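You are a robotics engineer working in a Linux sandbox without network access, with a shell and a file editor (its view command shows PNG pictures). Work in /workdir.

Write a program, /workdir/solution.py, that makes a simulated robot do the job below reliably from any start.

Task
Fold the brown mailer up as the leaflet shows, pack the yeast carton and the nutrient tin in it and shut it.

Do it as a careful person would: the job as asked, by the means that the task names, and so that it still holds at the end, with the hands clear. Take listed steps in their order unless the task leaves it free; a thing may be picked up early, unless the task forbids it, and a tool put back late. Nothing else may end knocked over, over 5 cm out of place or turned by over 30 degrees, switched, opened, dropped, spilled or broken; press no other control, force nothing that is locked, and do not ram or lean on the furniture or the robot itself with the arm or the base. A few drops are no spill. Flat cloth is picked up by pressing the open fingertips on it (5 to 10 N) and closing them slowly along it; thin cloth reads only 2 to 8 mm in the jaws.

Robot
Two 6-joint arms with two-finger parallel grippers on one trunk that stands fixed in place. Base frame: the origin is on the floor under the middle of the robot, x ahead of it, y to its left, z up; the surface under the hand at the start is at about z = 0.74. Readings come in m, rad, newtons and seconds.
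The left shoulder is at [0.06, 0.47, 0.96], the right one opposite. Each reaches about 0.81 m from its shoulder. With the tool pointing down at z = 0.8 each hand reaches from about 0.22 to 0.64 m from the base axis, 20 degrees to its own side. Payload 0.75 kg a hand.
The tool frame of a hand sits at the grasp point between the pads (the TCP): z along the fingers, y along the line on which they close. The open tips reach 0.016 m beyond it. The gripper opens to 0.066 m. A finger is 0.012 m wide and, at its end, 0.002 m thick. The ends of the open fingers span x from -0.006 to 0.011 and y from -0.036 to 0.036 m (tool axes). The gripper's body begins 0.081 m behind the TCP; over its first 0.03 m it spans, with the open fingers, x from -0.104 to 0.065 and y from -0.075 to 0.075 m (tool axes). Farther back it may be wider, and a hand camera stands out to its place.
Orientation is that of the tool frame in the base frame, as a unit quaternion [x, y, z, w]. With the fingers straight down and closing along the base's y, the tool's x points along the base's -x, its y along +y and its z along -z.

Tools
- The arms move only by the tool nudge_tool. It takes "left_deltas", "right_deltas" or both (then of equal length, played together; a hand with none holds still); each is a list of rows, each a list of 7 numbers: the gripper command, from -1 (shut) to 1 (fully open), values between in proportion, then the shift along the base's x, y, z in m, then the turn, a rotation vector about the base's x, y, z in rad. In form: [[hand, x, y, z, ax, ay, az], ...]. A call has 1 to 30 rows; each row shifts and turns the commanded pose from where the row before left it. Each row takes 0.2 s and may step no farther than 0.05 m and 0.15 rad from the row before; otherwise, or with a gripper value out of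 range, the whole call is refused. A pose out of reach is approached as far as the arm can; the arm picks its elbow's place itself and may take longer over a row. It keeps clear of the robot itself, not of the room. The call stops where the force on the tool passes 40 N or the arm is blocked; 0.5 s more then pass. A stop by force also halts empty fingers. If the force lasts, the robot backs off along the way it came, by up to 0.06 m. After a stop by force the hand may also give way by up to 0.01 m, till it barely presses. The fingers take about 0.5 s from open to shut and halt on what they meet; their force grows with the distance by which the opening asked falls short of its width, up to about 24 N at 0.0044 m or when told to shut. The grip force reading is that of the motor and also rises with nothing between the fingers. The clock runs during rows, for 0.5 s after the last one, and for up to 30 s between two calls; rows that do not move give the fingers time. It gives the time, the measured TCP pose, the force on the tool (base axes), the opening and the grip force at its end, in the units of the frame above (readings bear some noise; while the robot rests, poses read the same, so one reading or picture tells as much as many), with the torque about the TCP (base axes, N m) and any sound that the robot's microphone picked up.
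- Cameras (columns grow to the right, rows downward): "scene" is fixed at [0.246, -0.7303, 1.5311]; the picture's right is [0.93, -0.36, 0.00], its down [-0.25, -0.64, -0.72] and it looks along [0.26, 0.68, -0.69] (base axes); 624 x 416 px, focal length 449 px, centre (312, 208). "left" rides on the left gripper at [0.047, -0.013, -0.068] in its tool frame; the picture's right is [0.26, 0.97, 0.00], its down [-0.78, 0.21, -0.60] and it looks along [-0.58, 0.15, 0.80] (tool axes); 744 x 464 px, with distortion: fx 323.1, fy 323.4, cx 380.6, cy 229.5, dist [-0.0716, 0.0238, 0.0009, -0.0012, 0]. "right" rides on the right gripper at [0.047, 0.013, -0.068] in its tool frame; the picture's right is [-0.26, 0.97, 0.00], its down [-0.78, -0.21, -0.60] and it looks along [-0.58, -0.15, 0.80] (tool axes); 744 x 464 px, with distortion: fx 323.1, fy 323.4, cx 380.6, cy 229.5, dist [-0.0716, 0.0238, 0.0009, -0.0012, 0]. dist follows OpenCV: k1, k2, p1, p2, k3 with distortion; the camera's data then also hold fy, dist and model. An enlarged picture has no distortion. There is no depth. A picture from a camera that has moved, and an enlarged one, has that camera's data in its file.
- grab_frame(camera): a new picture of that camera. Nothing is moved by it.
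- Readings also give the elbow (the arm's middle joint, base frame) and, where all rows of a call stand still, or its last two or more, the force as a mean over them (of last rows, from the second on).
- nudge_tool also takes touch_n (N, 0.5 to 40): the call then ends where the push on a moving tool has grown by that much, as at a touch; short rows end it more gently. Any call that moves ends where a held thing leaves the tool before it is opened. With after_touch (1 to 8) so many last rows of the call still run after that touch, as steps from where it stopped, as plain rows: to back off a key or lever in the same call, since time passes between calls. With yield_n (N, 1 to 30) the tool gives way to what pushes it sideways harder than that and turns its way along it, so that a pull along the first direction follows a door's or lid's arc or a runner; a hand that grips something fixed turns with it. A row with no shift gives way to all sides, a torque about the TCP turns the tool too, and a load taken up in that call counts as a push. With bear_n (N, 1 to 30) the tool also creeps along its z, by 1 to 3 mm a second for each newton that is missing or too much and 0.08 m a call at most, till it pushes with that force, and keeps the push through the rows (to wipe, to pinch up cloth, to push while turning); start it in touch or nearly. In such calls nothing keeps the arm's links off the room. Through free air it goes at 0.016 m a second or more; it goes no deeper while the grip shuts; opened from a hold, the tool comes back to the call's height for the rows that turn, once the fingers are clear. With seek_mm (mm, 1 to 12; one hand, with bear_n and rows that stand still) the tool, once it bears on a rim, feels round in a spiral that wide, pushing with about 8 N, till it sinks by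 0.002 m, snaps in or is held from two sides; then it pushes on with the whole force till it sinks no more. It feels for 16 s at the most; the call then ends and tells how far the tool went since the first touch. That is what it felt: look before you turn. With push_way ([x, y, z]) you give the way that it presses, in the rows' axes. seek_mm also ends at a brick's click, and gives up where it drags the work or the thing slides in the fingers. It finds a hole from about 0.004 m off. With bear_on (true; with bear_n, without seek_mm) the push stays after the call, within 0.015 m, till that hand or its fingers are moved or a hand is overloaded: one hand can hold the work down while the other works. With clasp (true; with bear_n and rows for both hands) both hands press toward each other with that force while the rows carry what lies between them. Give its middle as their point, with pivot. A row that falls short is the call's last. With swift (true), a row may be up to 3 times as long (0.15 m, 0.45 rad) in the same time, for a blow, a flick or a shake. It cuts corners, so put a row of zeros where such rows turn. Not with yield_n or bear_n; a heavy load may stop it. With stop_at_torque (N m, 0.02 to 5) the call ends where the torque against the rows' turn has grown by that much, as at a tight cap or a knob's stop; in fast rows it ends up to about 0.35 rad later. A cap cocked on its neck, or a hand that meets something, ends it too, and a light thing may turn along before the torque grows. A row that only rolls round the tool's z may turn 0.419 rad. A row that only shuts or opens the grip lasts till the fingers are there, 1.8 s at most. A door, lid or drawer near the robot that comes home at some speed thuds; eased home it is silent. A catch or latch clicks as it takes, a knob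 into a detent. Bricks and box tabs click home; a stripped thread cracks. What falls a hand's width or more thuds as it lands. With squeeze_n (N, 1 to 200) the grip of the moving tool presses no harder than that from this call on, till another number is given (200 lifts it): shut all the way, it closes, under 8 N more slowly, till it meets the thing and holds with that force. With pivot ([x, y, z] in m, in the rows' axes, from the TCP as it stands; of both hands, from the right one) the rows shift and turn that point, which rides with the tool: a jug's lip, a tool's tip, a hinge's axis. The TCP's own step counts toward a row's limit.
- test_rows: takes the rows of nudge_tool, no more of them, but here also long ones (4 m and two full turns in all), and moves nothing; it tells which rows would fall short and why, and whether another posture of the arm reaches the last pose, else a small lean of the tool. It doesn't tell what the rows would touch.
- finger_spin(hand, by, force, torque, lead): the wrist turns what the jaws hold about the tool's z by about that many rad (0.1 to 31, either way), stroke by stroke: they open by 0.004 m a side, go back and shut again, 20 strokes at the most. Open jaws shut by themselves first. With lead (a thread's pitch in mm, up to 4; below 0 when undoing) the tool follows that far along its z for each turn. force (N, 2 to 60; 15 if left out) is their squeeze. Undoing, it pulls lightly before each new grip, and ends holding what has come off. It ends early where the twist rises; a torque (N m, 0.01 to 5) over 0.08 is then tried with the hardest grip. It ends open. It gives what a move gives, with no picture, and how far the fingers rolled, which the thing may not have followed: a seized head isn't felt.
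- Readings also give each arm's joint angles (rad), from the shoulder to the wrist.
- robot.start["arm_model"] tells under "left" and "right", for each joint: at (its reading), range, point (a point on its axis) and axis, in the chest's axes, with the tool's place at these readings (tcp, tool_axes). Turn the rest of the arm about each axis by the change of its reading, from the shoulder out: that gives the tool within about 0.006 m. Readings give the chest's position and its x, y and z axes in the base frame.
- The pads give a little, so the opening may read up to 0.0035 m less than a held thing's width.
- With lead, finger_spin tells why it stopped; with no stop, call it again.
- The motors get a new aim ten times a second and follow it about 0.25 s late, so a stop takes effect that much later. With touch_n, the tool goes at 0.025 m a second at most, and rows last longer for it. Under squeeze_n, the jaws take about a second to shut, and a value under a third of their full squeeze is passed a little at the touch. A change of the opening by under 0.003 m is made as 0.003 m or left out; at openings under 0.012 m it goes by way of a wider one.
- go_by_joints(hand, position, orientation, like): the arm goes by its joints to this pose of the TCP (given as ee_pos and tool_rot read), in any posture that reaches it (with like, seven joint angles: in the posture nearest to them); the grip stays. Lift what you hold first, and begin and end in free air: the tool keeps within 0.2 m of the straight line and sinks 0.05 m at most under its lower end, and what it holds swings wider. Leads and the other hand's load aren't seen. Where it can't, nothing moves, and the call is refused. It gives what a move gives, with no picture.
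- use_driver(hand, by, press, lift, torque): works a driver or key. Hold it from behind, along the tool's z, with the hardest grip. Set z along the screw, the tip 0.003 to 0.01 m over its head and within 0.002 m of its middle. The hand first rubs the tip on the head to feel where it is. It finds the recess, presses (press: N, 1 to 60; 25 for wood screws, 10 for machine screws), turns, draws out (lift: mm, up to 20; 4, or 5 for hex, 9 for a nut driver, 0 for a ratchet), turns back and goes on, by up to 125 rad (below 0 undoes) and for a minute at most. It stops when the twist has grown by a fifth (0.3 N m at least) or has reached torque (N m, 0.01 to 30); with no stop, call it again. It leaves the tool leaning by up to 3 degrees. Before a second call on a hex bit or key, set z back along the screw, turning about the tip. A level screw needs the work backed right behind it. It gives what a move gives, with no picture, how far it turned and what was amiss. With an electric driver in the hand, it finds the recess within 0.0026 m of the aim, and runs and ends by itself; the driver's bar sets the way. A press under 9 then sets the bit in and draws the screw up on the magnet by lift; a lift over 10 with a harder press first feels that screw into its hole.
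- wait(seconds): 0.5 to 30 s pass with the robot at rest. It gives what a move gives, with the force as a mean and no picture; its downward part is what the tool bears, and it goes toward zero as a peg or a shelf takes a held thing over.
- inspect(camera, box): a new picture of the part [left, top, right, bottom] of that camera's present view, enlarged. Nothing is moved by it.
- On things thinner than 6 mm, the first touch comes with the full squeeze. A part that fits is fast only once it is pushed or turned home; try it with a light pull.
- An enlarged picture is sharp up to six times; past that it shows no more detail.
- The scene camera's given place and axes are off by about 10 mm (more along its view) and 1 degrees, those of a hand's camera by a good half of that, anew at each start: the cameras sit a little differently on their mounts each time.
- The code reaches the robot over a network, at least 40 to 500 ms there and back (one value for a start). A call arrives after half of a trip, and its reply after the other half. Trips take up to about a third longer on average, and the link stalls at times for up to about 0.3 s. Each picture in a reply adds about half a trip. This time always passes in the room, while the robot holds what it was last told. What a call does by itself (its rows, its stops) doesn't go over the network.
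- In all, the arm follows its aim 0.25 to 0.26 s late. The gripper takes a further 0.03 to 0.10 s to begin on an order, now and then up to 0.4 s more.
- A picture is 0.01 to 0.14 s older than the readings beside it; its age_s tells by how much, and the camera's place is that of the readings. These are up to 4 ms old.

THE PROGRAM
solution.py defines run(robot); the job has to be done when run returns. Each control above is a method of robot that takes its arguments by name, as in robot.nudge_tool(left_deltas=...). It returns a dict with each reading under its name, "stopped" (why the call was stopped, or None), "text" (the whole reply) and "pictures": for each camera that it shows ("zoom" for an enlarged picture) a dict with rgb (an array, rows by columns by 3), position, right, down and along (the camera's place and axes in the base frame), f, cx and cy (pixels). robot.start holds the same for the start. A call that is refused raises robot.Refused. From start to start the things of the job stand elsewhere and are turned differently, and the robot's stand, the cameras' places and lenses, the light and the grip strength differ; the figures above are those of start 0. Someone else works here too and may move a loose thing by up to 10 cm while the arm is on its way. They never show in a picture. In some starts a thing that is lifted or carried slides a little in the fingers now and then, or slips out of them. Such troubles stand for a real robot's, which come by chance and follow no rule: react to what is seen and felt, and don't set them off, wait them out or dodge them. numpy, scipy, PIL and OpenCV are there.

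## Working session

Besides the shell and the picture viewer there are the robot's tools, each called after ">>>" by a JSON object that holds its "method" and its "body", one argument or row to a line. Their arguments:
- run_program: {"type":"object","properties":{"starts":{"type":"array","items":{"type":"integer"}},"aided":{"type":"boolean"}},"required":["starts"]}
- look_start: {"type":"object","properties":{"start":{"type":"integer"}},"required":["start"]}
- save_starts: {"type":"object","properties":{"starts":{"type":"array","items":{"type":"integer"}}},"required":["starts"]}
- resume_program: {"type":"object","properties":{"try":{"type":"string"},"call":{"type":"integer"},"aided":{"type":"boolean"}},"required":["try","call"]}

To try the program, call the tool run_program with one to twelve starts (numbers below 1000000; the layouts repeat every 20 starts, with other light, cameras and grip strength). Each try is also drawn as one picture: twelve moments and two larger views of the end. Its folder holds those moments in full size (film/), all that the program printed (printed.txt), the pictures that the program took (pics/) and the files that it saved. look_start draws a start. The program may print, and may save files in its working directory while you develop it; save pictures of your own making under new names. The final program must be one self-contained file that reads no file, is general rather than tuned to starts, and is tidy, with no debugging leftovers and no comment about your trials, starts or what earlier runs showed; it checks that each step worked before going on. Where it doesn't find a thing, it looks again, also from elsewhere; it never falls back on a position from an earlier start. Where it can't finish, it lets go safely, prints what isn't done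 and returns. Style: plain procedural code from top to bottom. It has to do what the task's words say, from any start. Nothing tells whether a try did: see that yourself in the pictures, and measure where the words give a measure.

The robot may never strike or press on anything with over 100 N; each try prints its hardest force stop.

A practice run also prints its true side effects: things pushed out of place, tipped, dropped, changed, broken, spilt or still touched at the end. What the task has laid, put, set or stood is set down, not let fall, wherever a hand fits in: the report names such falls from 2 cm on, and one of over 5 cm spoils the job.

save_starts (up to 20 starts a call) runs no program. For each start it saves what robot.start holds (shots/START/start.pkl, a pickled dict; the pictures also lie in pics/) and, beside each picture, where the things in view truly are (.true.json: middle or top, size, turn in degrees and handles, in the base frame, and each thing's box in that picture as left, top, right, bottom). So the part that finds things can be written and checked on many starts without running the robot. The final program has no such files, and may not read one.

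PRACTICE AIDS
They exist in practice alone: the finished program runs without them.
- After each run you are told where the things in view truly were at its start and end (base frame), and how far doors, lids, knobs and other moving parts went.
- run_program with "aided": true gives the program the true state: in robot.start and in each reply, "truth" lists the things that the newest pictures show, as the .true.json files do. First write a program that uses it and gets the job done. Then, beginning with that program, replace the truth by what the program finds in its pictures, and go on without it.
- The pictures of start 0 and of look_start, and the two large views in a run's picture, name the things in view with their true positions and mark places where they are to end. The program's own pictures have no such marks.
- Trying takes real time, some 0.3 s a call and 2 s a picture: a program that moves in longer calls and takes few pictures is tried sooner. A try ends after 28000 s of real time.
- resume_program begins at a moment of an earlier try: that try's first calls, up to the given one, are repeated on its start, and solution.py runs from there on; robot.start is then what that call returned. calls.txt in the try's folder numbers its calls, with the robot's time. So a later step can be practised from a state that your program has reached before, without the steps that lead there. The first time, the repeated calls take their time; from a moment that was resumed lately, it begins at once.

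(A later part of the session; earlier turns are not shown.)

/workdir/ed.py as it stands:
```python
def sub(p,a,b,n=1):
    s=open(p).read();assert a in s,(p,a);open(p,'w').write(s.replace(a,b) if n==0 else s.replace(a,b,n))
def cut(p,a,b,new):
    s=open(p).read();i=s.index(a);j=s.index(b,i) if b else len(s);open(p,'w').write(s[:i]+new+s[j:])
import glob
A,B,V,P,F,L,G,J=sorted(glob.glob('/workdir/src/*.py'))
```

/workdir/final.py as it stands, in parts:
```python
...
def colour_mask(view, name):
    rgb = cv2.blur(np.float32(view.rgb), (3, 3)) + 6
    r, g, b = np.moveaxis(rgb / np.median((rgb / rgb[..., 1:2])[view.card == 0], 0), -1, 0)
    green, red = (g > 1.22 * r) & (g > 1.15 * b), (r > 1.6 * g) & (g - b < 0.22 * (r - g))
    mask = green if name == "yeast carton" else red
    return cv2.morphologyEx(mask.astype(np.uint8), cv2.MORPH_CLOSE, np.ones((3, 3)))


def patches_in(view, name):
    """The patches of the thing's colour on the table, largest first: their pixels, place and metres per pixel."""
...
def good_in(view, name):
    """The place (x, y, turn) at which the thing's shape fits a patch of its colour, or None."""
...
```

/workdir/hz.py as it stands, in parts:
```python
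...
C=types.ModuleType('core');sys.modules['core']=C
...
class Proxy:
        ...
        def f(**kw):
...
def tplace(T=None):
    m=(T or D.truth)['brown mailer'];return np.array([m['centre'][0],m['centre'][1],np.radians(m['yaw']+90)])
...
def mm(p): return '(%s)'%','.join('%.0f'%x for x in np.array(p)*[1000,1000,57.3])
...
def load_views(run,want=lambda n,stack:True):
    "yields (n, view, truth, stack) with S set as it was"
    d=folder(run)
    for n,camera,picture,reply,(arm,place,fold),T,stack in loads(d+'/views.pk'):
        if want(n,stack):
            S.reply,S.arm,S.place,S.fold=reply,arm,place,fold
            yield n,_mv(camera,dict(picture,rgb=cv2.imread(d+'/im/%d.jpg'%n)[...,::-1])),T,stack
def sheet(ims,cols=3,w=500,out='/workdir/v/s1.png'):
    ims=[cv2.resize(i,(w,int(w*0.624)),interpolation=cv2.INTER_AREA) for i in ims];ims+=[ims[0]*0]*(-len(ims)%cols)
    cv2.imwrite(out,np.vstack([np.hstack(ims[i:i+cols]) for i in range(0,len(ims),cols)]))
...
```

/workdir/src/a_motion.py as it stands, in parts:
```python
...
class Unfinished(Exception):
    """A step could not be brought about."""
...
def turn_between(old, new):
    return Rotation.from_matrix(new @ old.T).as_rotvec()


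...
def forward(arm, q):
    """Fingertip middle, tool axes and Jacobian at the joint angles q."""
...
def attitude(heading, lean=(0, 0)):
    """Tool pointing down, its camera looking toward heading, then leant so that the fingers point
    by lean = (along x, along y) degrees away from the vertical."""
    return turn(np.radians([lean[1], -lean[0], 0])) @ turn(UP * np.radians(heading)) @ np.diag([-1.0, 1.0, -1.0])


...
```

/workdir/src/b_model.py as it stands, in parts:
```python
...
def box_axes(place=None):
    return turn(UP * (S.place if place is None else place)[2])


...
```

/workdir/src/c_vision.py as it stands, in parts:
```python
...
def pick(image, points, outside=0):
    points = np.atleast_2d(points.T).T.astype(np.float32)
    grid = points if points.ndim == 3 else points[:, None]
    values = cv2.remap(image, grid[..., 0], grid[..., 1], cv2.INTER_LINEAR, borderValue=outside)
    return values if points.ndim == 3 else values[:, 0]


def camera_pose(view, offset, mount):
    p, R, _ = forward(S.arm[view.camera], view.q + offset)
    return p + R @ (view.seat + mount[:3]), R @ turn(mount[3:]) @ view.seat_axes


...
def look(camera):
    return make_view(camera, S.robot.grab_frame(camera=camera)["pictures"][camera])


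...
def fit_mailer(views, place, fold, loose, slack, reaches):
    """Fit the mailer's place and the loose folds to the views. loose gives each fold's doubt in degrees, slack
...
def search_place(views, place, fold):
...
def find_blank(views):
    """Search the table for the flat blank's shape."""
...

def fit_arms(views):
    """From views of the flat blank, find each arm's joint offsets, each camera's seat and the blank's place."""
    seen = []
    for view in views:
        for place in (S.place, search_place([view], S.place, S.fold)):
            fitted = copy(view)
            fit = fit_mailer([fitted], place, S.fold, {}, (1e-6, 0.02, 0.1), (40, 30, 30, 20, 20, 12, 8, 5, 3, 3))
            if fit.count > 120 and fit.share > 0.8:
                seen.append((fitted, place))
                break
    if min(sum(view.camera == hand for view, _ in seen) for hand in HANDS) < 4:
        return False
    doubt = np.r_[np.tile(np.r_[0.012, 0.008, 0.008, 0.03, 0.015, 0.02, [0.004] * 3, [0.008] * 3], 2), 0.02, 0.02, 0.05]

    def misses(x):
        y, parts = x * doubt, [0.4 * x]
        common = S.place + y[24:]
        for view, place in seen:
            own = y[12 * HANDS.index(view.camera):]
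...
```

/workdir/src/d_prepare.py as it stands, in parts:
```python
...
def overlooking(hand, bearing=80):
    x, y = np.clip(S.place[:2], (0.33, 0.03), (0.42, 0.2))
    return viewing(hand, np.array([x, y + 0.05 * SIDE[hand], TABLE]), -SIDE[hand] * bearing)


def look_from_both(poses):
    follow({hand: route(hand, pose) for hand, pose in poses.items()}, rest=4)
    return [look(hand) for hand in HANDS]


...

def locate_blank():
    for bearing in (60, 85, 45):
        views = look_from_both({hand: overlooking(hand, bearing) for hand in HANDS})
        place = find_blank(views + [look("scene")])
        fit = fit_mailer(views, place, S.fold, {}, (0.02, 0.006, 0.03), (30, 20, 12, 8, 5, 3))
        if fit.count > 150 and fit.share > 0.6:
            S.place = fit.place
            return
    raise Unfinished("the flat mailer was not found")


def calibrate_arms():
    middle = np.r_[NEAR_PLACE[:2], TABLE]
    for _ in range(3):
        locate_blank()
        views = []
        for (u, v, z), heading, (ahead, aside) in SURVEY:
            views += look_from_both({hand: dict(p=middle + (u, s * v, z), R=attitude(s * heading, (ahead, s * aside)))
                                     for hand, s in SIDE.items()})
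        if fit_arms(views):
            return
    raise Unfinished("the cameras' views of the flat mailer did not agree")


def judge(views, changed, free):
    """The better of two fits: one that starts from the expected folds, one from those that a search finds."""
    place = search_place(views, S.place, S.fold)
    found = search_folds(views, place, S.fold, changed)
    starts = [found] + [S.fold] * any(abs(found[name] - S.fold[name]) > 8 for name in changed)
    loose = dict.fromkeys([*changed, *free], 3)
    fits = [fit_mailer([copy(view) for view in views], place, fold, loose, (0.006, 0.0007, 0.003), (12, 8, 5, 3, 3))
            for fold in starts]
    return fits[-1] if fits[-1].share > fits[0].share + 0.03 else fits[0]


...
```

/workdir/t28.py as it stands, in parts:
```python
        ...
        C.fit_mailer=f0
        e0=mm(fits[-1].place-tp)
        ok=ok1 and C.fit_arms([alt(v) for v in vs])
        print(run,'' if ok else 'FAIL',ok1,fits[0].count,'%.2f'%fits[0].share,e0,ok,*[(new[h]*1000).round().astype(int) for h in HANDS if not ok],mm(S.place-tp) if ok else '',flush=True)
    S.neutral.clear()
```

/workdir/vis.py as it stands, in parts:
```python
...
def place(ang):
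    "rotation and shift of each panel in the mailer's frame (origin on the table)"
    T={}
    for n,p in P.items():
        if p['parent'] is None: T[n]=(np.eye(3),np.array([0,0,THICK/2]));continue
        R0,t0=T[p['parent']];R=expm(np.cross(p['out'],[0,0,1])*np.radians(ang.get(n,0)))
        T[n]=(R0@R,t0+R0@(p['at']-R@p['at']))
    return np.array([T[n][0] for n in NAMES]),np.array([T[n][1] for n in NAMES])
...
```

```bash
cd /workdir && cat > /tmp/e.py <<'E'
from ed import *
cut(V,'def fit_arms(views):','    if min(sum(view.camera','''def fit_blank(view, guesses):
    """A copy of an uncalibrated view fitted to the flat blank, with the blank's place; None if no guess leads there."""
    for guess in guesses:
        fitted = copy(view)
        fit = fit_mailer([fitted], guess, S.fold, {}, (0.02, 0.01, 0.1), (40, 30, 30, 20, 20, 12, 8, 5, 3, 3))
        if fit.count > 120 and fit.share > 0.8:
            return fitted, fit.place
    return None


def fit_arms(views):
    """From views of the flat blank, find each arm's joint offsets, each camera's seat and the blank's place."""
    seen = list(filter(None, [fit_blank(view, (S.place, search_place([view], S.place, S.fold))) for view in views]))
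''')
cut(P,'        place = find_blank(views + [look("scene")])','    raise Unfinished("the flat mailer was not found")','''        scene = look("scene")
        shared = find_blank(views + [scene])
        seen = list(filter(None, [fit_blank(view, (find_blank([view, scene]), shared)) for view in views]))
        if seen:
            S.place = np.mean([place for _, place in seen], 0)
            return
''')
s=open('t28.py').read()
s=s.replace("e0=mm(fits[-1].place-tp)","e0=mm(S.place-tp)").replace("fits[0].count,'%.2f'%fits[0].share","' '.join('%.2f'%f.share for f in fits[:4])")
s=s.replace("        ok=ok1 and","        fb=C.fit_blank;got=[]\n        def g2(*a):\n            r=fb(*a);got.append(r is not None);return r\n        C.fit_blank=g2;l0=C.least_squares;res=[]\n        def l(*a,**k):\n            r=l0(*a,**k);res.append(round(np.percentile(np.abs(r.fun),90),2));return r\n        C.least_squares=l\n        ok=ok1 and").replace("        print(run,","        C.fit_blank=fb;C.least_squares=l0\n        print(run,sum(got[::2]),sum(got[1::2]),*res,")
open('t28.py','w').write(s)
E
python3 - < /tmp/e.py
python3 t28.py 1 1.2 64.102 64.105 64.106 64.108 64.110 64.111 > /tmp/o1 &
python3 t28.py 2 1.2 64.113 64.117 64.118 64.119 64.120 62.30 > /tmp/o2; wait; cat /tmp/o1 /tmp/o2
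```

```text
64.102 6 6 0.49  True 0.23 0.89 0.93 (6,2,2) True (0,-0,0)
64.102 6 6 0.53  True 0.89 0.92 (-2,17,2) True (0,-0,0)
64.102 6 5 0.51  True 0.89 0.93 (7,-19,-3) True (0,-1,-0)
64.105 5 4 0.5  True 0.98 0.97 (-2,4,-1) True (-0,-0,0)
64.105 5 4 0.55  True 0.98 0.97 (8,-11,-1) True (0,0,0)
64.105 5 4 0.5  True 0.98 0.97 (5,-3,-1) True (-1,-1,0)
64.106 4 6 0.45  True 0.98 1.00 (3,1,-1) True (0,-0,0)
64.106 5 6 0.41  True 0.98 1.00 (12,4,-3) True (0,-0,-0)
64.106 4 6 0.45  True 0.98 1.00 (-11,1,-3) True (0,-0,-0)
64.108 6 6 0.43  True 0.98 0.92 (10,-4,1) True (0,0,-0)
64.108 6 6 0.62  True 0.98 0.92 (34,4,5) True (-0,0,0)
64.108 6 6 0.39  True 0.98 0.92 (10,-14,0) True (-0,-0,0)
64.110 5 5 0.45  True 0.88 0.64 0.64 (32,3,4) True (0,-0,0)
64.110 5 6 0.44  True 0.89 0.64 0.64 (6,-11,0) True (-1,-0,0)
64.110 5 5 0.44  True 0.88 0.64 0.64 (4,-6,-0) True (-0,-0,-0)
64.111 4 6 0.46  True 1.00 1.00 (12,25,5) True (-1,0,0)
64.111 6 5 0.43  True 1.00 1.00 (17,-19,-1) True (1,-0,0)
64.111 6 6 0.39  True 1.00 1.00 (4,14,-1) True (-0,-0,-0)
64.113 0 0 FAIL False 0.17 0.29 0.56 0.58 (0,0,0) False [   5   -3   -2 -161   65   48] [ -8   4   2 -37  35 -13] 
64.113 5 6 0.4  True 0.92 0.57 0.61 (20,-2,4) True (0,-0,0)
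64.113 3 5 FAIL True 0.92 0.55 0.57 (-17,-12,2) False [ -24    4   12 -108  -62  -63] [20  1  6 48  8 12] 
64.117 6 6 0.38  True 0.90 0.91 (-2,-5,1) True (-0,1,0)
64.117 6 6 0.37  True 0.90 0.91 (-6,-14,-2) True (-0,0,-0)
64.117 6 6 0.42  True 0.90 0.91 (8,10,2) True (-0,1,0)
64.118 6 5 0.53  True 0.93 0.90 (-24,-2,-3) True (-0,0,-0)
64.118 6 5 0.54  True 0.93 0.90 (4,-4,-1) True (0,0,0)
64.118 6 5 0.5  True 0.93 0.17 0.08 (-29,0,-1) True (-0,0,-0)
64.119 6 6 0.7  True 0.95 0.87 (31,-3,2) True (0,-0,0)
64.119 6 6 0.53  True 0.95 0.87 (-6,5,2) True (-0,-0,-0)
64.119 6 6 0.44  True 0.95 0.87 (14,-4,2) True (0,-0,-0)
64.120 5 6 0.42  True 0.94 1.00 (-17,13,-2) True (-1,0,-0)
64.120 6 6 0.43  True 0.94 1.00 (-8,11,1) True (0,-0,0)
64.120 6 6 0.46  True 0.94 1.00 (7,-0,1) True (-0,-0,0)
62.30 5 2 FAIL True 0.89 0.64 0.64 (-1,5,-2) False [19 -5 -5  7 -9 64] [  18   -1    3 -134   11   36] 
62.30 5 5 0.55  True 0.89 0.64 0.65 (37,15,3) True (0,-0,-0)
62.30 5 6 0.46  True 0.89 0.65 0.65 (15,-8,3) True (-0,0,0)
```

```bash
cd /workdir && cat > /tmp/e.py <<'E'
from ed import *
cut(V,'def fit_blank(view, guesses):',None,'''def sight_blank(views, expected):
    """Fit each view on its own to the flat blank. Returns those that fit, each with the blank's place as it sees it."""
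    seen = []
    for view in views:
        for search in (False, True):
            fitted, place = copy(view), search_place([view], expected, S.fold) if search else expected
            fit = fit_mailer([fitted], place, S.fold, {}, (1e-6, 0.02, 0.1), (40, 30, 30, 20, 20, 12, 8, 5, 3, 3))
            if fit.count > 120 and fit.share > 0.75:
                seen.append((fitted, place))
                break
    return seen


def fit_arms(views):
    """From views of the flat blank, find each arm's joint offsets, each camera's seat and the blank's place."""
    doubt = np.r_[np.tile(np.r_[0.012, 0.008, 0.008, 0.03, 0.015, 0.02, [0.004] * 3, [0.008] * 3], 2), 0.02, 0.02, 0.05]

    def unpack(x):
        y = x * doubt
        return dict(zip(HANDS, y[:24].reshape(2, 2, 6))), S.place + y[24:]

    def misses(x):
        errors, shared = unpack(x)
        parts = [0.4 * x]
        for view, place in seen:
            origin, axes = camera_pose(view, *errors[view.camera])
            moved = box_axes(shared - place)
            swing = turn_between(moved @ view.axes, axes)
            shift = origin - np.r_[shared[:2], 0] - moved @ (view.origin - np.r_[place[:2], 0])
            parts += [1000 * (shift + np.cross(swing, 0.13 * axes[:, 2])), 100 * swing]
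        return np.concatenate(parts)

    errors, shared = unpack(np.zeros(27))
    for _ in range(3):  # each round brings more of the views within the fit's reach
        for view in views:
            view.origin, view.axes = camera_pose(view, *errors[view.camera])
        seen = sight_blank(views, shared)
        fit = least_squares(misses, np.zeros(27), loss="soft_l1")
        errors, shared = unpack(fit.x)
    fewest = min(sum(view.camera == hand for view, _ in seen) for hand in HANDS)
    if fewest < 4 or np.percentile(np.abs(fit.fun), 90) > 1.3:
        return False
    for hand, arm in S.arm.items():
        arm.offset, arm.mount = errors[hand]
        arm.goal = dict(arm.goal, **dict(zip("pR", forward(arm, arm.q + arm.offset))))
    S.place = shared
    return True
''')
cut(P,'def locate_blank():','def judge(','''def calibrate_arms():
    """Find the flat blank and look at it from many sides."""
    for bearing, shift in ((60, (0, 0)), (85, (0.03, 0.02)), (45, (0.01, -0.03))):
        views = look_from_both({hand: overlooking(hand, bearing) for hand in HANDS}) + [look("scene")]
        middle, close = np.r_[NEAR_PLACE[:2] + shift, TABLE], []
        for (u, v, z), heading, (ahead, aside) in SURVEY:
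            close += look_from_both({hand: dict(p=middle + (u, s * v, z), R=attitude(s * heading, (ahead, s * aside)))
                                     for hand, s in SIDE.items()})
        S.place = find_blank(views + close)
        if fit_arms(close):
            return
    raise Unfinished("the flat mailer was not found")


''')
E
python3 - < /tmp/e.py
cat > t28.py <<'E'
"calibration with synthetic joint offsets: t28.py seed scale RUN.START ..."
from hz import *
import hz, copy as cp
rng=np.random.default_rng(int(sys.argv[1]));scale=float(sys.argv[2])
sb=C.sight_blank;got=[];res=[];l0=C.least_squares
def g2(*a):
    r=sb(*a);got.append('%d%d'%tuple(sum(v.camera==h for v,_ in r) for h in HANDS));return r
def l(*a,**k):
    r=l0(*a,**k);res.append(round(np.percentile(np.abs(r.fun),90),2));return r
C.sight_blank=g2;C.least_squares=l
for run in sys.argv[3:]:
    vs=[]
    for n,v,T,st in load_views(run,lambda n,s:n<=24): vs.append(v);TT=T
    S.place=find_blank(vs);t=time.time()
    ok=C.fit_arms([cp.copy(v) for v in vs[-12:]])
    print(run,'REAL',ok,*got,res[-1],mm(S.place-tplace(TT)),'%.0fs'%(time.time()-t));got.clear()
    true={h:S.arm[h].offset.copy() for h in HANDS};tp=S.place.copy()
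    for k in range(3):
        new={h:scale*rng.normal(size=6)*[.02,.004,.005,.055,.03,.035] for h in HANDS}
        def alt(v):
            v=cp.copy(v)
            if v.camera in HANDS:
                v.q=v.q+true[v.camera]-new[v.camera];v.origin,v.axes=camera_pose(v,np.zeros(6),np.zeros(6))
            return v
        L=[alt(v) for v in vs]
        S.place=find_blank(L);e0=mm(S.place-tp)
        ok=C.fit_arms(L[-12:])
        print('    ','' if ok else 'FAIL',*got,res[-1],e0,*[(new[h]*1000).round().astype(int) for h in HANDS if not ok],mm(S.place-tp) if ok else '',flush=True);got.clear()
    S.neutral.clear()
E
python3 t28.py 1 1.2 64.102 64.105 64.106 64.108 64.110 64.111 > /tmp/o1 &
python3 t28.py 2 1.2 64.113 64.117 64.118 64.119 64.120 62.30 > /tmp/o2; wait; cat /tmp/o1 /tmp/o2
```

```text
64.102 REAL True 66 66 66 0.53 (-0,1,-1) 13s
      66 66 66 0.5 (15,-5,5) (0,-0,0)
      66 66 66 0.52 (3,23,2) (0,-0,0)
      65 66 66 0.5 (-25,-21,-1) (0,-1,-0)
64.113 REAL True 56 56 56 0.43 (3,-3,-0) 14s
      36 56 56 0.49 (20,12,-5) (-0,0,0)
      56 56 56 0.4 (16,-4,4) (0,-0,0)
      26 56 56 0.57 (24,-16,4) (0,-0,0)
64.117 REAL True 66 66 66 0.48 (-3,3,0) 13s
      66 66 66 0.37 (3,-12,3) (-0,1,0)
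      56 66 66 0.39 (11,-12,3) (-0,0,-0)
      66 66 66 0.43 (7,12,-0) (-0,1,0)
64.118 REAL True 66 66 66 0.52 (-1,8,1) 12s
      65 66 66 0.57 (-8,-7,5) (-0,0,-0)
      65 66 66 0.52 (4,1,-1) (-0,0,0)
      64 66 66 0.51 (16,-23,11) (-0,0,-0)
64.119 REAL True 66 66 66 0.42 (-2,2,1) 13s
      65 66 66 0.79 (54,-14,7) (0,-0,-0)
      66 66 66 0.53 (-14,14,-2) (-0,-0,-0)
      66 66 66 0.44 (10,-10,-2) (0,-0,-0)
64.120 REAL True 66 66 66 0.42 (3,3,0) 12s
      46 66 66 0.43 (-15,22,-2) (-0,-0,-0)
      66 66 66 0.43 (-11,10,1) (0,-0,0)
      66 66 66 0.46 (5,10,1) (0,-0,0)
62.30 REAL True 66 66 66 0.51 (-3,-0,-1) 14s
      63 66 66 0.59 (-6,27,-3) (0,0,-0)
      65 66 66 0.62 (30,31,-3) (0,-0,-0)
      56 66 66 0.6 (18,-13,6) (-0,0,0)Traceback (most recent call last):
  File "/workdir/t28.py", line 15, in <module>
    ok=C.fit_arms([cp.copy(v) for v in vs[-12:]])
  File "/workdir/src/c_vision.py", line 253, in fit_arms
    view.origin, view.axes = camera_pose(view, *errors[view.camera])
                                                ~~~~~~^^^^^^^^^^^^^
KeyError: 'scene'
```

```bash
cd /workdir && python3 - <<'E'
s=open('t28.py').read()
s=s.replace("    for n,v,T,st in load_views(run,lambda n,s:n<=24): vs.append(v);TT=T\n","""    loc=[]
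    for n,v,T,st in load_views(run,lambda n,s:'calibrate_arms' in s):
        (loc if 'locate_blank' in st else vs).append(v);TT=T
    vs=loc[:3]+vs[:12] if loc else vs[:15]
""")
open('t28.py','w').write(s)
E
python3 t28.py 3 1.5 64.105 64.106 64.108 64.110 64.111 57.22 57.23 > /tmp/o1 2>&1 &
python3 t28.py 4 1.5 55.21 57.24 55.27 57.29 57.36 61.32 61.34 > /tmp/o2 2>&1; wait; cat /tmp/o1 /tmp/o2
```

```text
64.105 REAL True 66 66 66 0.7 (16,29,1) 16s
      62 66 66 0.59 (12,-5,11) (-0,-0,0)
      66 66 66 0.56 (0,-17,2) (-0,-0,0)
      66 66 66 0.48 (-4,-5,2) (0,-0,0)
64.106 REAL True 56 56 56 0.47 (-11,-161,-2) 16s
      46 56 56 0.56 (-19,4,-8) (-0,-0,0)
      54 56 56 0.46 (-3,16,-2) (-0,0,0)
      36 56 56 0.65 (-15,36,-2) (-1,-1,-0)
64.108 REAL True 66 66 66 0.39 (-40,-152,14) 11s
      66 66 66 0.68 (48,-2,6) (1,0,0)
      64 66 66 0.61 (32,-14,0) (-0,0,0)
      66 66 66 0.37 (4,6,0) (0,-0,-0)
64.110 REAL True 66 66 66 0.47 (-71,-71,-2) 11s
      56 66 66 0.68 (38,16,3) (-1,-0,-0)
      56 66 66 0.72 (62,-8,3) (-0,-0,-0)
      66 66 66 0.53 (30,12,3) (-0,-1,-0)
64.111 REAL True 66 66 66 0.38 (37,6,42) 17s
      65 66 66 0.45 (-5,9,-4) (-0,-0,0)
      64 66 66 0.46 (7,-55,8) (-0,-0,0)
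      66 66 66 0.46 (19,-27,2) (0,-1,0)
57.22 REAL True 66 66 66 0.47 (-1,-117,36) 15s
      65 66 66 0.53 (12,-4,2) (0,0,0)
      66 66 66 0.43 (12,4,2) (0,-0,-0)
      66 66 66 0.51 (-24,20,-4) (-0,0,-0)
57.23 REAL True 66 66 66 0.5 (-56,49,-10) 15s
      54 66 66 0.58 (-35,43,-1) (-0,1,-0)
      66 66 66 0.65 (1,-41,5) (0,0,-0)
      66 66 66 0.56 (9,11,2) (0,-0,-0)
55.21 REAL True 56 56 56 0.46 (-62,-159,-24) 14s
      46 56 56 0.53 (-3,26,1) (-0,-1,-0)
     FAIL 06 06 06 0.42 (-15,82,-11) [  9   3 -11 186 -86  58] [-10  -5  -5 -55  17  -6] 
      56 56 56 0.64 (57,-6,10) (-0,-0,0)
57.24 REAL True 56 66 66 0.4 (7,-66,23) 15s
      56 66 66 0.46 (-3,13,-4) (-0,0,-0)
      64 66 66 0.43 (13,21,2) (0,0,-0)
      66 66 66 0.41 (17,5,-1) (-0,0,-0)
55.27 REAL True 66 66 66 0.41 (-45,-44,25) 11s
      66 66 66 0.52 (-4,17,0) (-0,-0,0)
      66 66 66 0.49 (-0,5,6) (-0,-0,0)
      66 66 66 0.44 (24,-19,3) (0,-0,0)
57.29 REAL True 66 66 66 0.37 (-48,-27,-2) 11s
      65 66 66 0.41 (-3,-1,-4) (-1,-0,-0)
      35 66 66 0.47 (53,31,-1) (0,0,0)
      55 66 66 0.44 (29,-13,5) (-0,-1,0)
57.36 REAL True 66 66 66 0.47 (-3,-149,15) 19s
      66 66 66 0.49 (-12,10,-3) (0,0,0)
      66 66 66 0.57 (-0,-18,6) (1,0,0)
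      56 66 66 0.69 (28,-30,6) (1,0,0)
61.32 REAL True 66 66 66 0.54 (20,14,11) 15s
      36 66 66 0.49 (-4,-32,1) (1,0,0)
      66 66 66 0.56 (12,-28,-2) (-0,0,0)
      45 66 66 0.61 (-8,-28,13) (0,0,0)
61.34 REAL True 66 66 66 0.39 (4,-80,-35) 14s
      66 66 66 0.48 (3,8,-7) (0,-0,-0)
      55 66 66 0.67 (-5,-0,-7) (0,0,-0)
      66 66 66 0.52 (27,12,-1) (1,-0,-0)
```

```bash
cd /workdir && cat t28.py | sed -n 10,24p; cat > /tmp/t.py <<'E'
from hz import *
for n,v,T,st in load_views('64.106',lambda n,s:'calibrate_arms' in s):
    print(n,v.camera,mm(tplace(T)),mm(S.place),st)
E
python3 - < /tmp/t.py | tail -20; cat src/h_job.py
```

```text
C.sight_blank=g2;C.least_squares=l
for run in sys.argv[3:]:
    vs=[]
    loc=[]
    for n,v,T,st in load_views(run,lambda n,s:'calibrate_arms' in s):
        (loc if 'locate_blank' in st else vs).append(v);TT=T
    vs=loc[:3]+vs[:12] if loc else vs[:15]
    S.place=find_blank(vs);t=time.time()
    ok=C.fit_arms([cp.copy(v) for v in vs[-12:]])
    print(run,'REAL',ok,*got,res[-1],mm(S.place-tplace(TT)),'%.0fs'%(time.time()-t));got.clear()
    true={h:S.arm[h].offset.copy() for h in HANDS};tp=S.place.copy()
    for k in range(3):
        new={h:scale*rng.normal(size=6)*[.02,.004,.005,.055,.03,.035] for h in HANDS}
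        def alt(v):
            v=cp.copy(v)
18 right (327,-86,0) (321,-77,-0) ['run', 'get_ready', 'calibrate_arms', 'look_from_both', 'look']
20 left (327,-86,0) (321,-77,-0) ['run', 'get_ready', 'calibrate_arms', 'look_from_both', 'look']
21 right (327,-86,0) (321,-77,-0) ['run', 'get_ready', 'calibrate_arms', 'look_from_both', 'look']
23 left (327,-86,0) (321,-77,-0) ['run', 'get_ready', 'calibrate_arms', 'look_from_both', 'look']
24 right (327,-86,0) (321,-77,-0) ['run', 'get_ready', 'calibrate_arms', 'look_from_both', 'look']
92 left (334,73,1) (332,70,0) ['run', 'get_ready', 'calibrate_arms', 'locate_blank', 'look_from_both', 'look']
93 right (334,73,1) (332,70,0) ['run', 'get_ready', 'calibrate_arms', 'locate_blank', 'look_from_both', 'look']
94 scene (334,73,1) (332,70,0) ['run', 'get_ready', 'calibrate_arms', 'locate_blank', 'look']
96 left (334,73,1) (332,70,0) ['run', 'get_ready', 'calibrate_arms', 'look_from_both', 'look']
97 right (334,73,1) (332,70,0) ['run', 'get_ready', 'calibrate_arms', 'look_from_both', 'look']
99 left (334,73,1) (332,70,0) ['run', 'get_ready', 'calibrate_arms', 'look_from_both', 'look']
100 right (334,73,1) (332,70,0) ['run', 'get_ready', 'calibrate_arms', 'look_from_both', 'look']
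102 left (334,73,1) (332,70,0) ['run', 'get_ready', 'calibrate_arms', 'look_from_both', 'look']
103 right (334,73,1) (332,70,0) ['run', 'get_ready', 'calibrate_arms', 'look_from_both', 'look']
105 left (334,73,1) (332,70,0) ['run', 'get_ready', 'calibrate_arms', 'look_from_both', 'look']
106 right (334,73,1) (332,70,0) ['run', 'get_ready', 'calibrate_arms', 'look_from_both', 'look']
108 left (334,73,1) (332,70,0) ['run', 'get_ready', 'calibrate_arms', 'look_from_both', 'look']
109 right (334,73,1) (332,70,0) ['run', 'get_ready', 'calibrate_arms', 'look_from_both', 'look']
111 left (334,73,1) (332,70,0) ['run', 'get_ready', 'calibrate_arms', 'look_from_both', 'look']
112 right (334,73,1) (332,70,0) ['run', 'get_ready', 'calibrate_arms', 'look_from_both', 'look']


# ---------------------------------------------------------------- the job

def get_ready():
    """Calibrate the arms on the flat blank, put aside what lies in the way and slide the blank within reach."""
    S.place, S.fold, S.goods = NEAR_PLACE, dict.fromkeys(NAMES[1:], 0.0), {}
    for hand in HANDS:
        set_up_arm(hand)
    for hand in HANDS:
        take_post(hand, overlooking(hand, 60))
    calibrate_arms()
    for name in GOODS:
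        clear_away(name)
    bring(NEAR_PLACE)
    calibrate_arms()


def clear_away(name):
    for _ in range(6):
        find_good(name)
        if abs(S.goods[name][1] - 0.1) > 0.335:
            return
        attempt(move_aside, name)
    raise Unfinished(f"the {name} lies in the way")


def fold_until(crease, least, step, *arguments, most=180):
    """Repeat a step until the crease is seen to rest within these folds."""
    side = crease.split()[0]
    watched = [side + " outer", side + " top"] if crease.endswith(("outer", "inner")) else [crease]
    if crease.endswith(("back ear", "inner")):
        watched.append(side + " wing")
    for _ in range(7):
        if least <= S.fold[crease] <= most:
            return
        attempt(step, *arguments)
        examine(*watched)
    if not least <= S.fold[crease] <= most:
        raise Unfinished(f"the {crease} panel would not stay as it was folded")


def break_back():
    bring(NEAR_PLACE)
    hold("right", 0, 0.01, 90, (0, 25), force=13)
    pry("left", "back", "left wing", (0.2260, 0.105), (-0.944, -0.33), 90, 8, 58)
    let_go("right")


def break_front():
    bring(FAR_PLACE)
    hold("right", -0.04, -0.074, 0, (0, 32), 0)
    lever("left")
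    let_go("right")


def raise_front():
    bring(FAR_PLACE)
    hold("right", 0, -0.19, -90, (0, 15))
    sweep("left", "front", "front", (-0.1217, -0.025), 90, 3, 156, (0, -15))
    let_go("right")


def raise_back():
    bring(FAR_PLACE)
    hold("right", 0, -0.19, -90, (0, 15))
    sweep("left", "back", "left wing", (0.2260, 0.105), 90, 1, 150, (18, 10), 0.02)
    let_go("right")


def fold_ear(hand, wall, place):
    s, ear = SIDE[hand], f"{hand} {wall} ear"
    bring(place)
    hold(OTHER[hand], 0, -s * 0.135, s * 90, (0, s * 20), 0.05)
    if wall == "front":
        twist(hand, ear, (-0.0995, s * 0.132), s * 12, -s, 150)
    else:
        if S.fold[ear] < 40:
            push(hand, ear, (0.081, s * 0.136), grip_pose(-s * 90, (0, -s * 44)), 92, 2)
        lean = np.interp(S.fold["lid"], (1, 9), (26, 33)), 14 if hand == "right" else 0
        push(hand, ear, (0.082, s * 0.136), grip_pose(-s * 90, lean), 150, 1)
    let_go(OTHER[hand])


def lift_side(hand):
    bring(MID_PLACE)
    hold_front(OTHER[hand])
    if tab_edge(hand, {})[1] < 0.01:
        pry_side(hand)
    raise_side(hand)
    unpinch(OTHER[hand])


def set_lid_upright():
    hold_front("left")
    straighten_lid("right")
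    unpinch("left")


def lock_side(hand):
    """The first side needs the back wall held: leaning back while the side passes the lid's wing,
    upright while the ridge closes over the ear, and eased off the inner wall's edge while the tabs drop in."""
    bring(MID_PLACE)
    if hand == "left":
        pinch("right", *BACK_GRIP, {"back": 1})
    else:
        hold_front("left")
    for back, stage in ((min(84, 88 - S.fold["lid"] / 2), swing_side), (88, lower_side), (85, seat_side)):
        if hand == "left":
            set_back(back)
        stage(hand)
    unpinch(OTHER[hand])


def fold_tray():
    fold_until("back", 18, break_back)
    fold_until("front", 11, break_front)
    fold_until("front", 78, raise_front)
    fold_until("back", 66, raise_back)
    for hand, wall, place in (("left", "back", NEAR_PLACE), ("right", "back", LEFT_PLACE),
                              ("right", "front", MID_PLACE), ("left", "front", MID_PLACE)):
        fold_until(f"{hand} {wall} ear", 65, fold_ear, hand, wall, place)
    for hand in HANDS:
        fold_until(hand + " outer", 28, lift_side, hand)
        fold_until(hand + " inner", 80, lock_side, hand)
        fold_until("lid", -90, set_lid_upright, most=5 if hand == "left" else 9)
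    bring(MID_PLACE)


def pack(name):
    for _ in range(7):
        find_good(name)
        if lies_in_tray(name):
            return
        attempt(put_in_tray, name)
        examine()
    raise Unfinished(f"the {name} does not lie in the tray")


def square_wing(hand):
    bring(MID_PLACE, 1.6)
    hold_ridge(OTHER[hand])
    fold_wing(hand)
    let_go(OTHER[hand])


def square_tuck():
    bring(MID_PLACE, 1.6)
    hold_ridge("right")
    crease_tuck("left")
    let_go("right")


def lower_lid():
    bring(MID_PLACE, 1.6)
    hold_ridge("right")
    lead_lid("left")
    let_go("right")
    press_lid("left")


def finish_lid():
    arrive("left", lifted(on_lid("left", S.fold["lid"], 0), 0.04), within=0.003)
    check_unmoved("left")
    press_lid("left")


def close_mailer():
    for hand in ("right", "left"):
        fold_until(hand + " wing", 72, square_wing, hand)
    fold_until("tuck", 30, square_tuck)
    fold_until("lid", 74, lower_lid)
    fold_until("lid", 84, finish_lid)


def run(robot):
    S.robot, S.reply = robot, robot.start
    open_steps = ["folding the mailer", *(f"packing the {name}" for name in GOODS), "shutting the lid"]
    try:
        get_ready()
        fold_tray()
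        open_steps.pop(0)
        for name in GOODS:
            pack(name)
            open_steps.pop(0)
        close_mailer()
        print("The mailer is folded, packed and shut.")
    except (Unfinished, robot.Refused) as trouble:
        withdraw()
        print(f"Not done: {', '.join(open_steps)} ({trouble}).")
```

```bash
cd /workdir && cat > /tmp/e.py <<'E'
from ed import *
sub(V,"    errors, shared = unpack(np.zeros(27))\n","    errors, shared = {hand: (arm.offset, arm.mount) for hand, arm in S.arm.items()}, S.place\n")
s=open('t28.py').read()
s=s.replace(".append(v);TT=T",".append(v);TT=T if n<25 else TT").replace("        L=[alt(v) for v in vs]\n","        for h in HANDS: S.arm[h].offset=np.zeros(6);S.arm[h].mount=np.zeros(6)\n        L=[alt(v) for v in vs]\n").replace("    S.place=find_blank(vs);","    for h in HANDS: S.arm[h].offset=np.zeros(6);S.arm[h].mount=np.zeros(6)\n    S.place=find_blank(vs);")
open('t28.py','w').write(s)
E
python3 - < /tmp/e.py; cat src/g_goods.py; cat sm.sh; grep -n -B12 -A8 "UNFINISHED" runs/064_start106/dbg.txt | cut -c1-190
```

```text
# ---------------------------------------------------------------- the goods

# Each one's hand, shape, width between the jaws, berth (u, v) in the tray and a spot on the table clear of the folding.
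GOODS = {
    "yeast carton": SimpleNamespace(
        hand="left", shape=box_corners((-0.0425, 0.0425), (-0.025, 0.025), (0, 0.018)),
        width=0.05, berth=(0.004, 0.032), aside=(0.37, 0.455)),
    "nutrient tin": SimpleNamespace(
        hand="right", shape=np.array([(x, y, z) for x, y in arc(0, 0, 0.026, 0, 345, 24) for z in (0, 0.019)]),
        width=0.052, berth=(0.004, -0.031), aside=(0.32, -0.33))}
COMPASS = np.array(arc(0, 0, 1, 0, 345, 24))
PACKING_LEAN = 19  # keeps the hand off the standing lid


def colour_mask(view, name):
    rgb = cv2.blur(np.float32(view.rgb), (3, 3)) + 6
    r, g, b = np.moveaxis(rgb / np.median((rgb / rgb[..., 1:2])[view.card == 0], 0), -1, 0)
    green, red = (g > 1.22 * r) & (g > 1.15 * b), (r > 1.6 * g) & (g - b < 0.22 * (r - g))
    mask = green if name == "yeast carton" else red
    return cv2.morphologyEx(mask.astype(np.uint8), cv2.MORPH_CLOSE, np.ones((3, 3)))


def patches_in(view, name):
    """The patches of the thing's colour on the table, largest first: their pixels, place and metres per pixel."""
    _, labels, sizes, middles = cv2.connectedComponentsWithStats(colour_mask(view, name))
    patches = []
    for label in 1 + np.argsort(-sizes[1:, cv2.CC_STAT_AREA])[:8]:
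        ray = rays_through(view, middles[label])[0]
        depth = (TABLE + 0.012 - view.origin[2]) / ray[2]
        (x, y, _), scale = view.origin + depth * ray, depth / view.K[0, 0]
        if depth > 0 and 0.1 < x < 0.75 and abs(y) < 0.57 and sizes[label, cv2.CC_STAT_AREA] * scale ** 2 > 0.0002:
            patches.append(SimpleNamespace(points=np.argwhere(labels == label)[:, ::-1], at=(x, y), scale=scale))
    return patches


def good_in(view, name):
    """The place (x, y, turn) at which the thing's shape fits a patch of its colour, or None."""
    def misses(x):
        corners = pixels(view, GOODS[name].shape @ turn(UP * x[2]).T + (x[0], x[1], TABLE))
        return ((corners @ COMPASS.T).max(0) - np.sum(rim * COMPASS, 1))[free] * patch.scale

    for patch in patches_in(view, name):
        rim = patch.points[np.argmax(patch.points @ COMPASS.T, 0)]
        free = pick(view.hidden, rim + 3 * COMPASS, outside=1) == 0
        if free.sum() > 14:
            fits = [least_squares(misses, np.r_[patch.at, yaw], x_scale=(1, 1, 20), max_nfev=30) for yaw in (0, 1, 2)]
            fit = min(fits, key=lambda each: each.cost)
            if np.mean(fit.fun ** 2) < 0.0025 ** 2:
                return fit.x
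    return None


def grasping(x, y, heading, lean):
    return dict(p=np.array([x, y, TABLE + 0.006]), R=turn(UP * np.radians(heading)) @ attitude(0, (-lean, 0)))


def packing(u, v, lean=PACKING_LEAN):
    return grasping(*spot(u, v)[:2], 180 + np.degrees(S.place[2]), lean)


def look_at(hand, x, y, distance):
    """A view of a place on the table; into the folded tray it is taken from straight above."""
    u, v, _ = (np.array([x, y, TABLE]) - spot(0, 0)) @ box_axes()
    if S.fold["left inner"] > 80 and abs(u) < 0.07 and abs(v) < 0.09:
        above = backed(packing(0.025, np.clip(v, -0.025, 0.025), 27), 0.145, gap=OPEN)
        move(hand, backed(packing(-0.02, SIDE[hand] * 0.12), 0.18, gap=OPEN), above, rest=4)
        view = look(hand)
        move(hand, backed(packing(-0.02, SIDE[hand] * 0.12), 0.18), overlooking(hand))
        return view
    bearing = np.interp(x, (0.36, 0.46), (80, 30))
    move(hand, viewing(hand, np.array([np.clip(x, 0.3, 0.5), y, TABLE]), -SIDE[hand] * bearing, distance), rest=4)
    return look(hand)


def find_good(name):
    """Look where the thing was seen last, then over the mailer and along its side of the table,
    following any glimpse of its colour."""
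    hand = GOODS[name].hand
    s = SIDE[hand]
    likely = [S.goods[name][:2]] if name in S.goods else [patch.at for patch in patches_in(look("scene"), name)[:1]]
    for x, y in likely + [(0.4, 0.32 * s), S.place[:2], (0.28, 0.42 * s), (0.5, 0.2 * s), (0.33, 0.08 + 0.2 * s)]:
        for distance in (0.34, 0.38):
            view = look_at(hand, x, y, distance)
            seen, patches = good_in(view, name), patches_in(view, name)
            if seen is not None:
                S.goods[name] = seen
                return
            if not patches:
                break
            x, y = patches[0].at
    raise Unfinished(f"the {name} was not found")


def leeway(hand, pose):
    """How well a pose keeps off the joints' limits, the arm's full stretch and the robot's stand; 1 is ample."""
    arm = S.arm[hand]
    try:
        q = posture(arm, pose["p"], pose["R"])
    except Unfinished:
        return -1
    body = np.vstack(hand_hulls(OPEN)[:3]) @ pose["R"].T + pose["p"]
    joints = min(*(q - arm.limits[:, 0]), *(arm.limits[:, 1] - q), q[2] - 0.35, q[4] - 0.15)
    return min(4 * joints, 40 * (body[:, 0].min() - 0.172), 1)


def choose_grasp(name):
    """Heading and lean for taking the thing; the lean for packing and a hand turned from the leaflet come first."""
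    hand, (x, y, yaw) = GOODS[name].hand, S.goods[name]
    headings = np.degrees(yaw) + np.array([0, 180]) if name == "yeast carton" else (150, 90, 0)
    ways = [(heading, lean) for lean in (PACKING_LEAN, 0, 30) for heading in headings]
    return max(ways, key=lambda way: leeway(hand, grasping(x, y, *way)))


def take(name):
    """Grip the thing gently, after a last look from just above it. Returns the hand's lean."""
    hand = GOODS[name].hand
    heading, lean = choose_grasp(name)
    near = backed(grasping(*S.goods[name][:2], heading, lean), 0.09, gap=OPEN)
    arrive(hand, lifted(near, 0.08), near, within=0.003)
    seen = good_in(look(hand), name)
    if seen is None or np.linalg.norm(seen[:2] - S.goods[name][:2]) > 0.03:
        raise Unfinished(f"the {name} is not where it was")
    if name == "yeast carton":
        heading += (np.degrees(seen[2]) - heading + 90) % 180 - 90
    grasp = grasping(*seen[:2], heading, lean)
    arrive(hand, backed(grasp, 0.025), within=0.0015)
    arrive(hand, dict(grasp, step=0.008), within=0.0015)
    move(hand, dict(gap=0), rest=8, squeeze_n=6)
    return lean


def carry(name, *stops):
    hand = GOODS[name].hand
    for stop in stops:
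        if abs(S.reply[hand + "_finger_gap"] - GOODS[name].width) > 0.012:
            raise Unfinished(f"the {name} is not in the hand")
        move(hand, stop, step=0.02, rest=1, carrying=True)
        S.goods[name][:2] = S.arm[hand].goal["p"][:2]


def put_down(name, pose):
    hand = GOODS[name].hand
    carry(name, lifted(pose, 0.012))
    settle(hand, within=0.002)
    carry(name, dict(pose, step=0.003), dict(load=pressing(2)))
    move(hand, dict(gap=GOODS[name].width + 0.006, load=NO_LOAD), rest=4)
    move(hand, backed(pose, 0.03, step=0.01), backed(pose, 0.13), squeeze_n=200)


def put_aside(name, lean):
    hand = GOODS[name].hand
    carry(name, lifted(S.arm[hand].goal, 0.012, step=0.004))
    put_down(name, grasping(*GOODS[name].aside, -SIDE[hand] * 90, lean))


def move_aside(name):
    put_aside(name, take(name))


def put_in_tray(name):
    """Carry the thing low to the tray's side, and only there lift it over the wall.
    What can't be taken with the lean for packing is first set down where it can."""
    hand, (u, v), lean = GOODS[name].hand, GOODS[name].berth, take(name)
    if lean != PACKING_LEAN:
        return put_aside(name, lean)
    beside, passing = SIDE[hand] * 0.22, u - np.interp(S.fold[hand + " wing"], (10, 50), (0.012, 0.04))
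    carry(name, lifted(S.arm[hand].goal, 0.015, step=0.004), lifted(packing(u, beside), 0.015),
          *[lifted(packing(*at), 0.082) for at in ((u, beside), (passing, beside), (passing, v), (u - 0.008, v))])
    settle(hand, within=0.002)
    put_down(name, lifted(packing(u, v), BOARD))


def lies_in_tray(name):
    """Whether the thing lies on the tray's floor, clear of where the lid's wings and tuck flap go."""
    x, y, yaw = S.goods[name]
    u, v, _ = ((GOODS[name].shape @ turn(UP * yaw).T + (x, y, TABLE) - spot(0, 0)) @ box_axes()).T
    return u.min() > -0.051 and u.max() < 0.063 and np.abs(v).max() < 0.078
#!/bin/bash
# sm.sh RUN START [from-pattern [to-pattern]] : compact log
sed -n "/${3:-.}/,/${4:-== end}/p" runs/$(printf %03d $1)_start$2/dbg.txt | sed -E "s/ e\([^)]*\)//; s/ +/ /g; s/ d\(-?0,-?0,-?0\)//; s/\| true/|/" | cut -c1-${W:-150}
1-#2 == calibrate_arms t=4
2-#24 CAL True [  3  -2   2  29 -21 -20] [-21  -1   3  26  37 -45] (-4,-2,-1)
3-#24 == clear_away yeast carton t=27
4-#27  good carton left (404,192,8) ('true', '(403,198,10)', 0.74, 0)
5-#29  good carton left None ('true', '(403,198,10)', 0.74, 0)
6:#29 UNFINISHED the yeast carton is not where it was take:124 l[106 285 90]g66/0 r[ 13 -42 73]g66/0
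7-#29 WITHDRAW
8-#39  good carton left (404,192,9) ('true', '(403,198,10)', 0.74, 0)
9-#41  good carton left None ('true', '(403,198,10)', 0.74, 0)
10:#41 UNFINISHED the yeast carton is not where it was take:124 l[109 285 92]g66/0 r[-23 -90 233]g66/0
11-#41 WITHDRAW
12-#51  good carton left (404,191,9) ('true', '(403,198,10)', 0.74, 0)
13-#53  good carton left (404,193,9) ('true', '(403,198,10)', 0.74, 0)
14-#61  took 19 l[ 76 283  6]g49/8
15-#70  good carton left (368,453,90) ('true', '(365,460,-89)', 0.74, 0)
16-#70 == clear_away nutrient tin t=105
17-#73  good nt tin right (493,-338,60) ('true', '(498,-334,-38)', 0.74, 0)
18-#82 EXAM F=1 B=0 Lid=-0 n976/1.00 e(-2,-3,-1) | true  @(332,13,1)
```

```bash
cd /workdir && grep -B8 -A8 "UNFINISHED" runs/064_start119/dbg.txt | cut -c1-190; echo; grep -B8 -A6 "UNFINISHED" runs/064_start33/dbg.txt | cut -c1-220
```

```text
#501 == seat right t=966
#505 TXT heard: click, click
#515 EXAM ro=90 rt=93 rw=2 F=89 B=88 Lid=3 n573/0.78 e(-3,1,0) | true rfe=90 rbe=90 ro=90 rt=95 ri=86 @(360,82,-4)
#519  glance F=88 n16/0.80 e(-4,3,0) d(0,0,0) |  @(360,82,-4)
#527 EXAM F=89 B=88 Lid=3 n515/0.79 e(-2,1,1) | true  @(363,87,-2)
#527 == pack yeast carton t=1024
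#529  good carton left (368,453,89) ('true', '(370,453,89)', 0.74, 0)
#532  good carton left None ('true', '(370,453,89)', 0.74, 0)
#532 UNFINISHED the yeast carton is not where it was take:124 l[ -3 395 90]g64/0 r[ -26 -208 233]g66/0
#532 WITHDRAW
#543 EXAM F=89 B=88 Lid=3 n545/0.79 e(-2,1,1) | true  @(363,87,-2)
#545  good carton left (368,453,89) ('true', '(370,453,89)', 0.74, 0)
#548  good carton left (368,455,89) ('true', '(370,453,89)', 0.74, 0)
#555  took 19 l[ 1 369  6]g49/5
#571 EXAM F=89 B=88 Lid=3 n565/0.80 e(-2,1,-0) | true  @(362,89,-2)
#574  good carton left (368,123,-2) ('true', '(372,122,177)', 0.743, 0)
#574 == pack nutrient tin t=1111

#253 EXAM lbe=83 lw=1 F=86 B=71 Lid=5 n693/0.81 e(4,-6,-1) | true B=71 lbe=83 @(328,77,2)
#253 MISS lfe=0(-11) rfe=0(-11)
#253 == fold_ear right back t=552
#256  glance F=86 n70/0.73 e(4,-5,-1) d(0,1,0) |  @(328,77,2)
#269 EXAM F=86 B=71 Lid=5 n705/0.83 e(4,-5,-1) | true  @(326,154,1)
#269 MISS lfe=0(-11) rfe=0(-11)
#281  glance B=71 rbe=0 n74/0.59 e(1,-7,1) d(0,0,0) |  @(326,154,1)
#285 STOP stopped in row 3 (left hand): the force on the tool passed its limit at 46 N (the readings are from after the stop); the commanded pose is now the mea
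#285 UNFINISHED a hand was stopped on its way work:48 follow:217 l[ 1 137  6]g50/0 r[ 26 -103  29]g0/20
#285 WITHDRAW
#293 posts
#300 EXAM rbe=50 rw=1 F=86 B=76 Lid=5 n737/0.84 e(4,-6,-1) | true B=76 rbe=51 @(326,154,1)
#300 MISS lfe=0(-11) rfe=0(-11)
#300 == fold_ear right back t=640
#311  glance B=76 rbe=50 n49/0.96 e(5,-3,-1) d(0,0,0) |  @(326,153,1)
```

```bash
cd /workdir && cat > /tmp/t.py <<'E'
from hz import *
ims=[]
for run,ns in (('64.106',(29,41,53)),('64.119',(532,548))):
    S.neutral.clear()
    for n,v,T,st in load_views(run,lambda n,s:n<7 or n in ns):
        if n<7: continue
        name='yeast carton'
        m=colour_mask(v,name);ps=patches_in(v,name)
        print(run,n,good_in(v,name),[(len(p.points),np.round(p.at,3).tolist()) for p in ps])
        im=v.rgb[...,::-1].copy();im[v.hidden>0,0]=110
        cs,_=cv2.findContours(m,cv2.RETR_LIST,cv2.CHAIN_APPROX_NONE);cv2.drawContours(im,cs,-1,(0,0,255),1)
        for p in ps:
            rim=p.points[np.argmax(p.points@COMPASS.T,0)];free=pick(v.hidden,rim+3*COMPASS,outside=1)==0;print('  free',free.sum())
        ims.append(im)
sheet(ims,3,560)
E
python3 - < /tmp/t.py
```

```text
64.106 29 None [(18611, [0.404, 0.193])]
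  free 14
64.106 41 None [(17735, [0.405, 0.194])]
  free 14
64.106 53 [0.4 0.2 0.2] [(18403, [0.405, 0.194])]
  free 15
64.119 532 None [(20729, [0.368, 0.455])]
  free 13
64.119 548 [0.4 0.5 1.6] [(21246, [0.368, 0.453])]
  free 18
```

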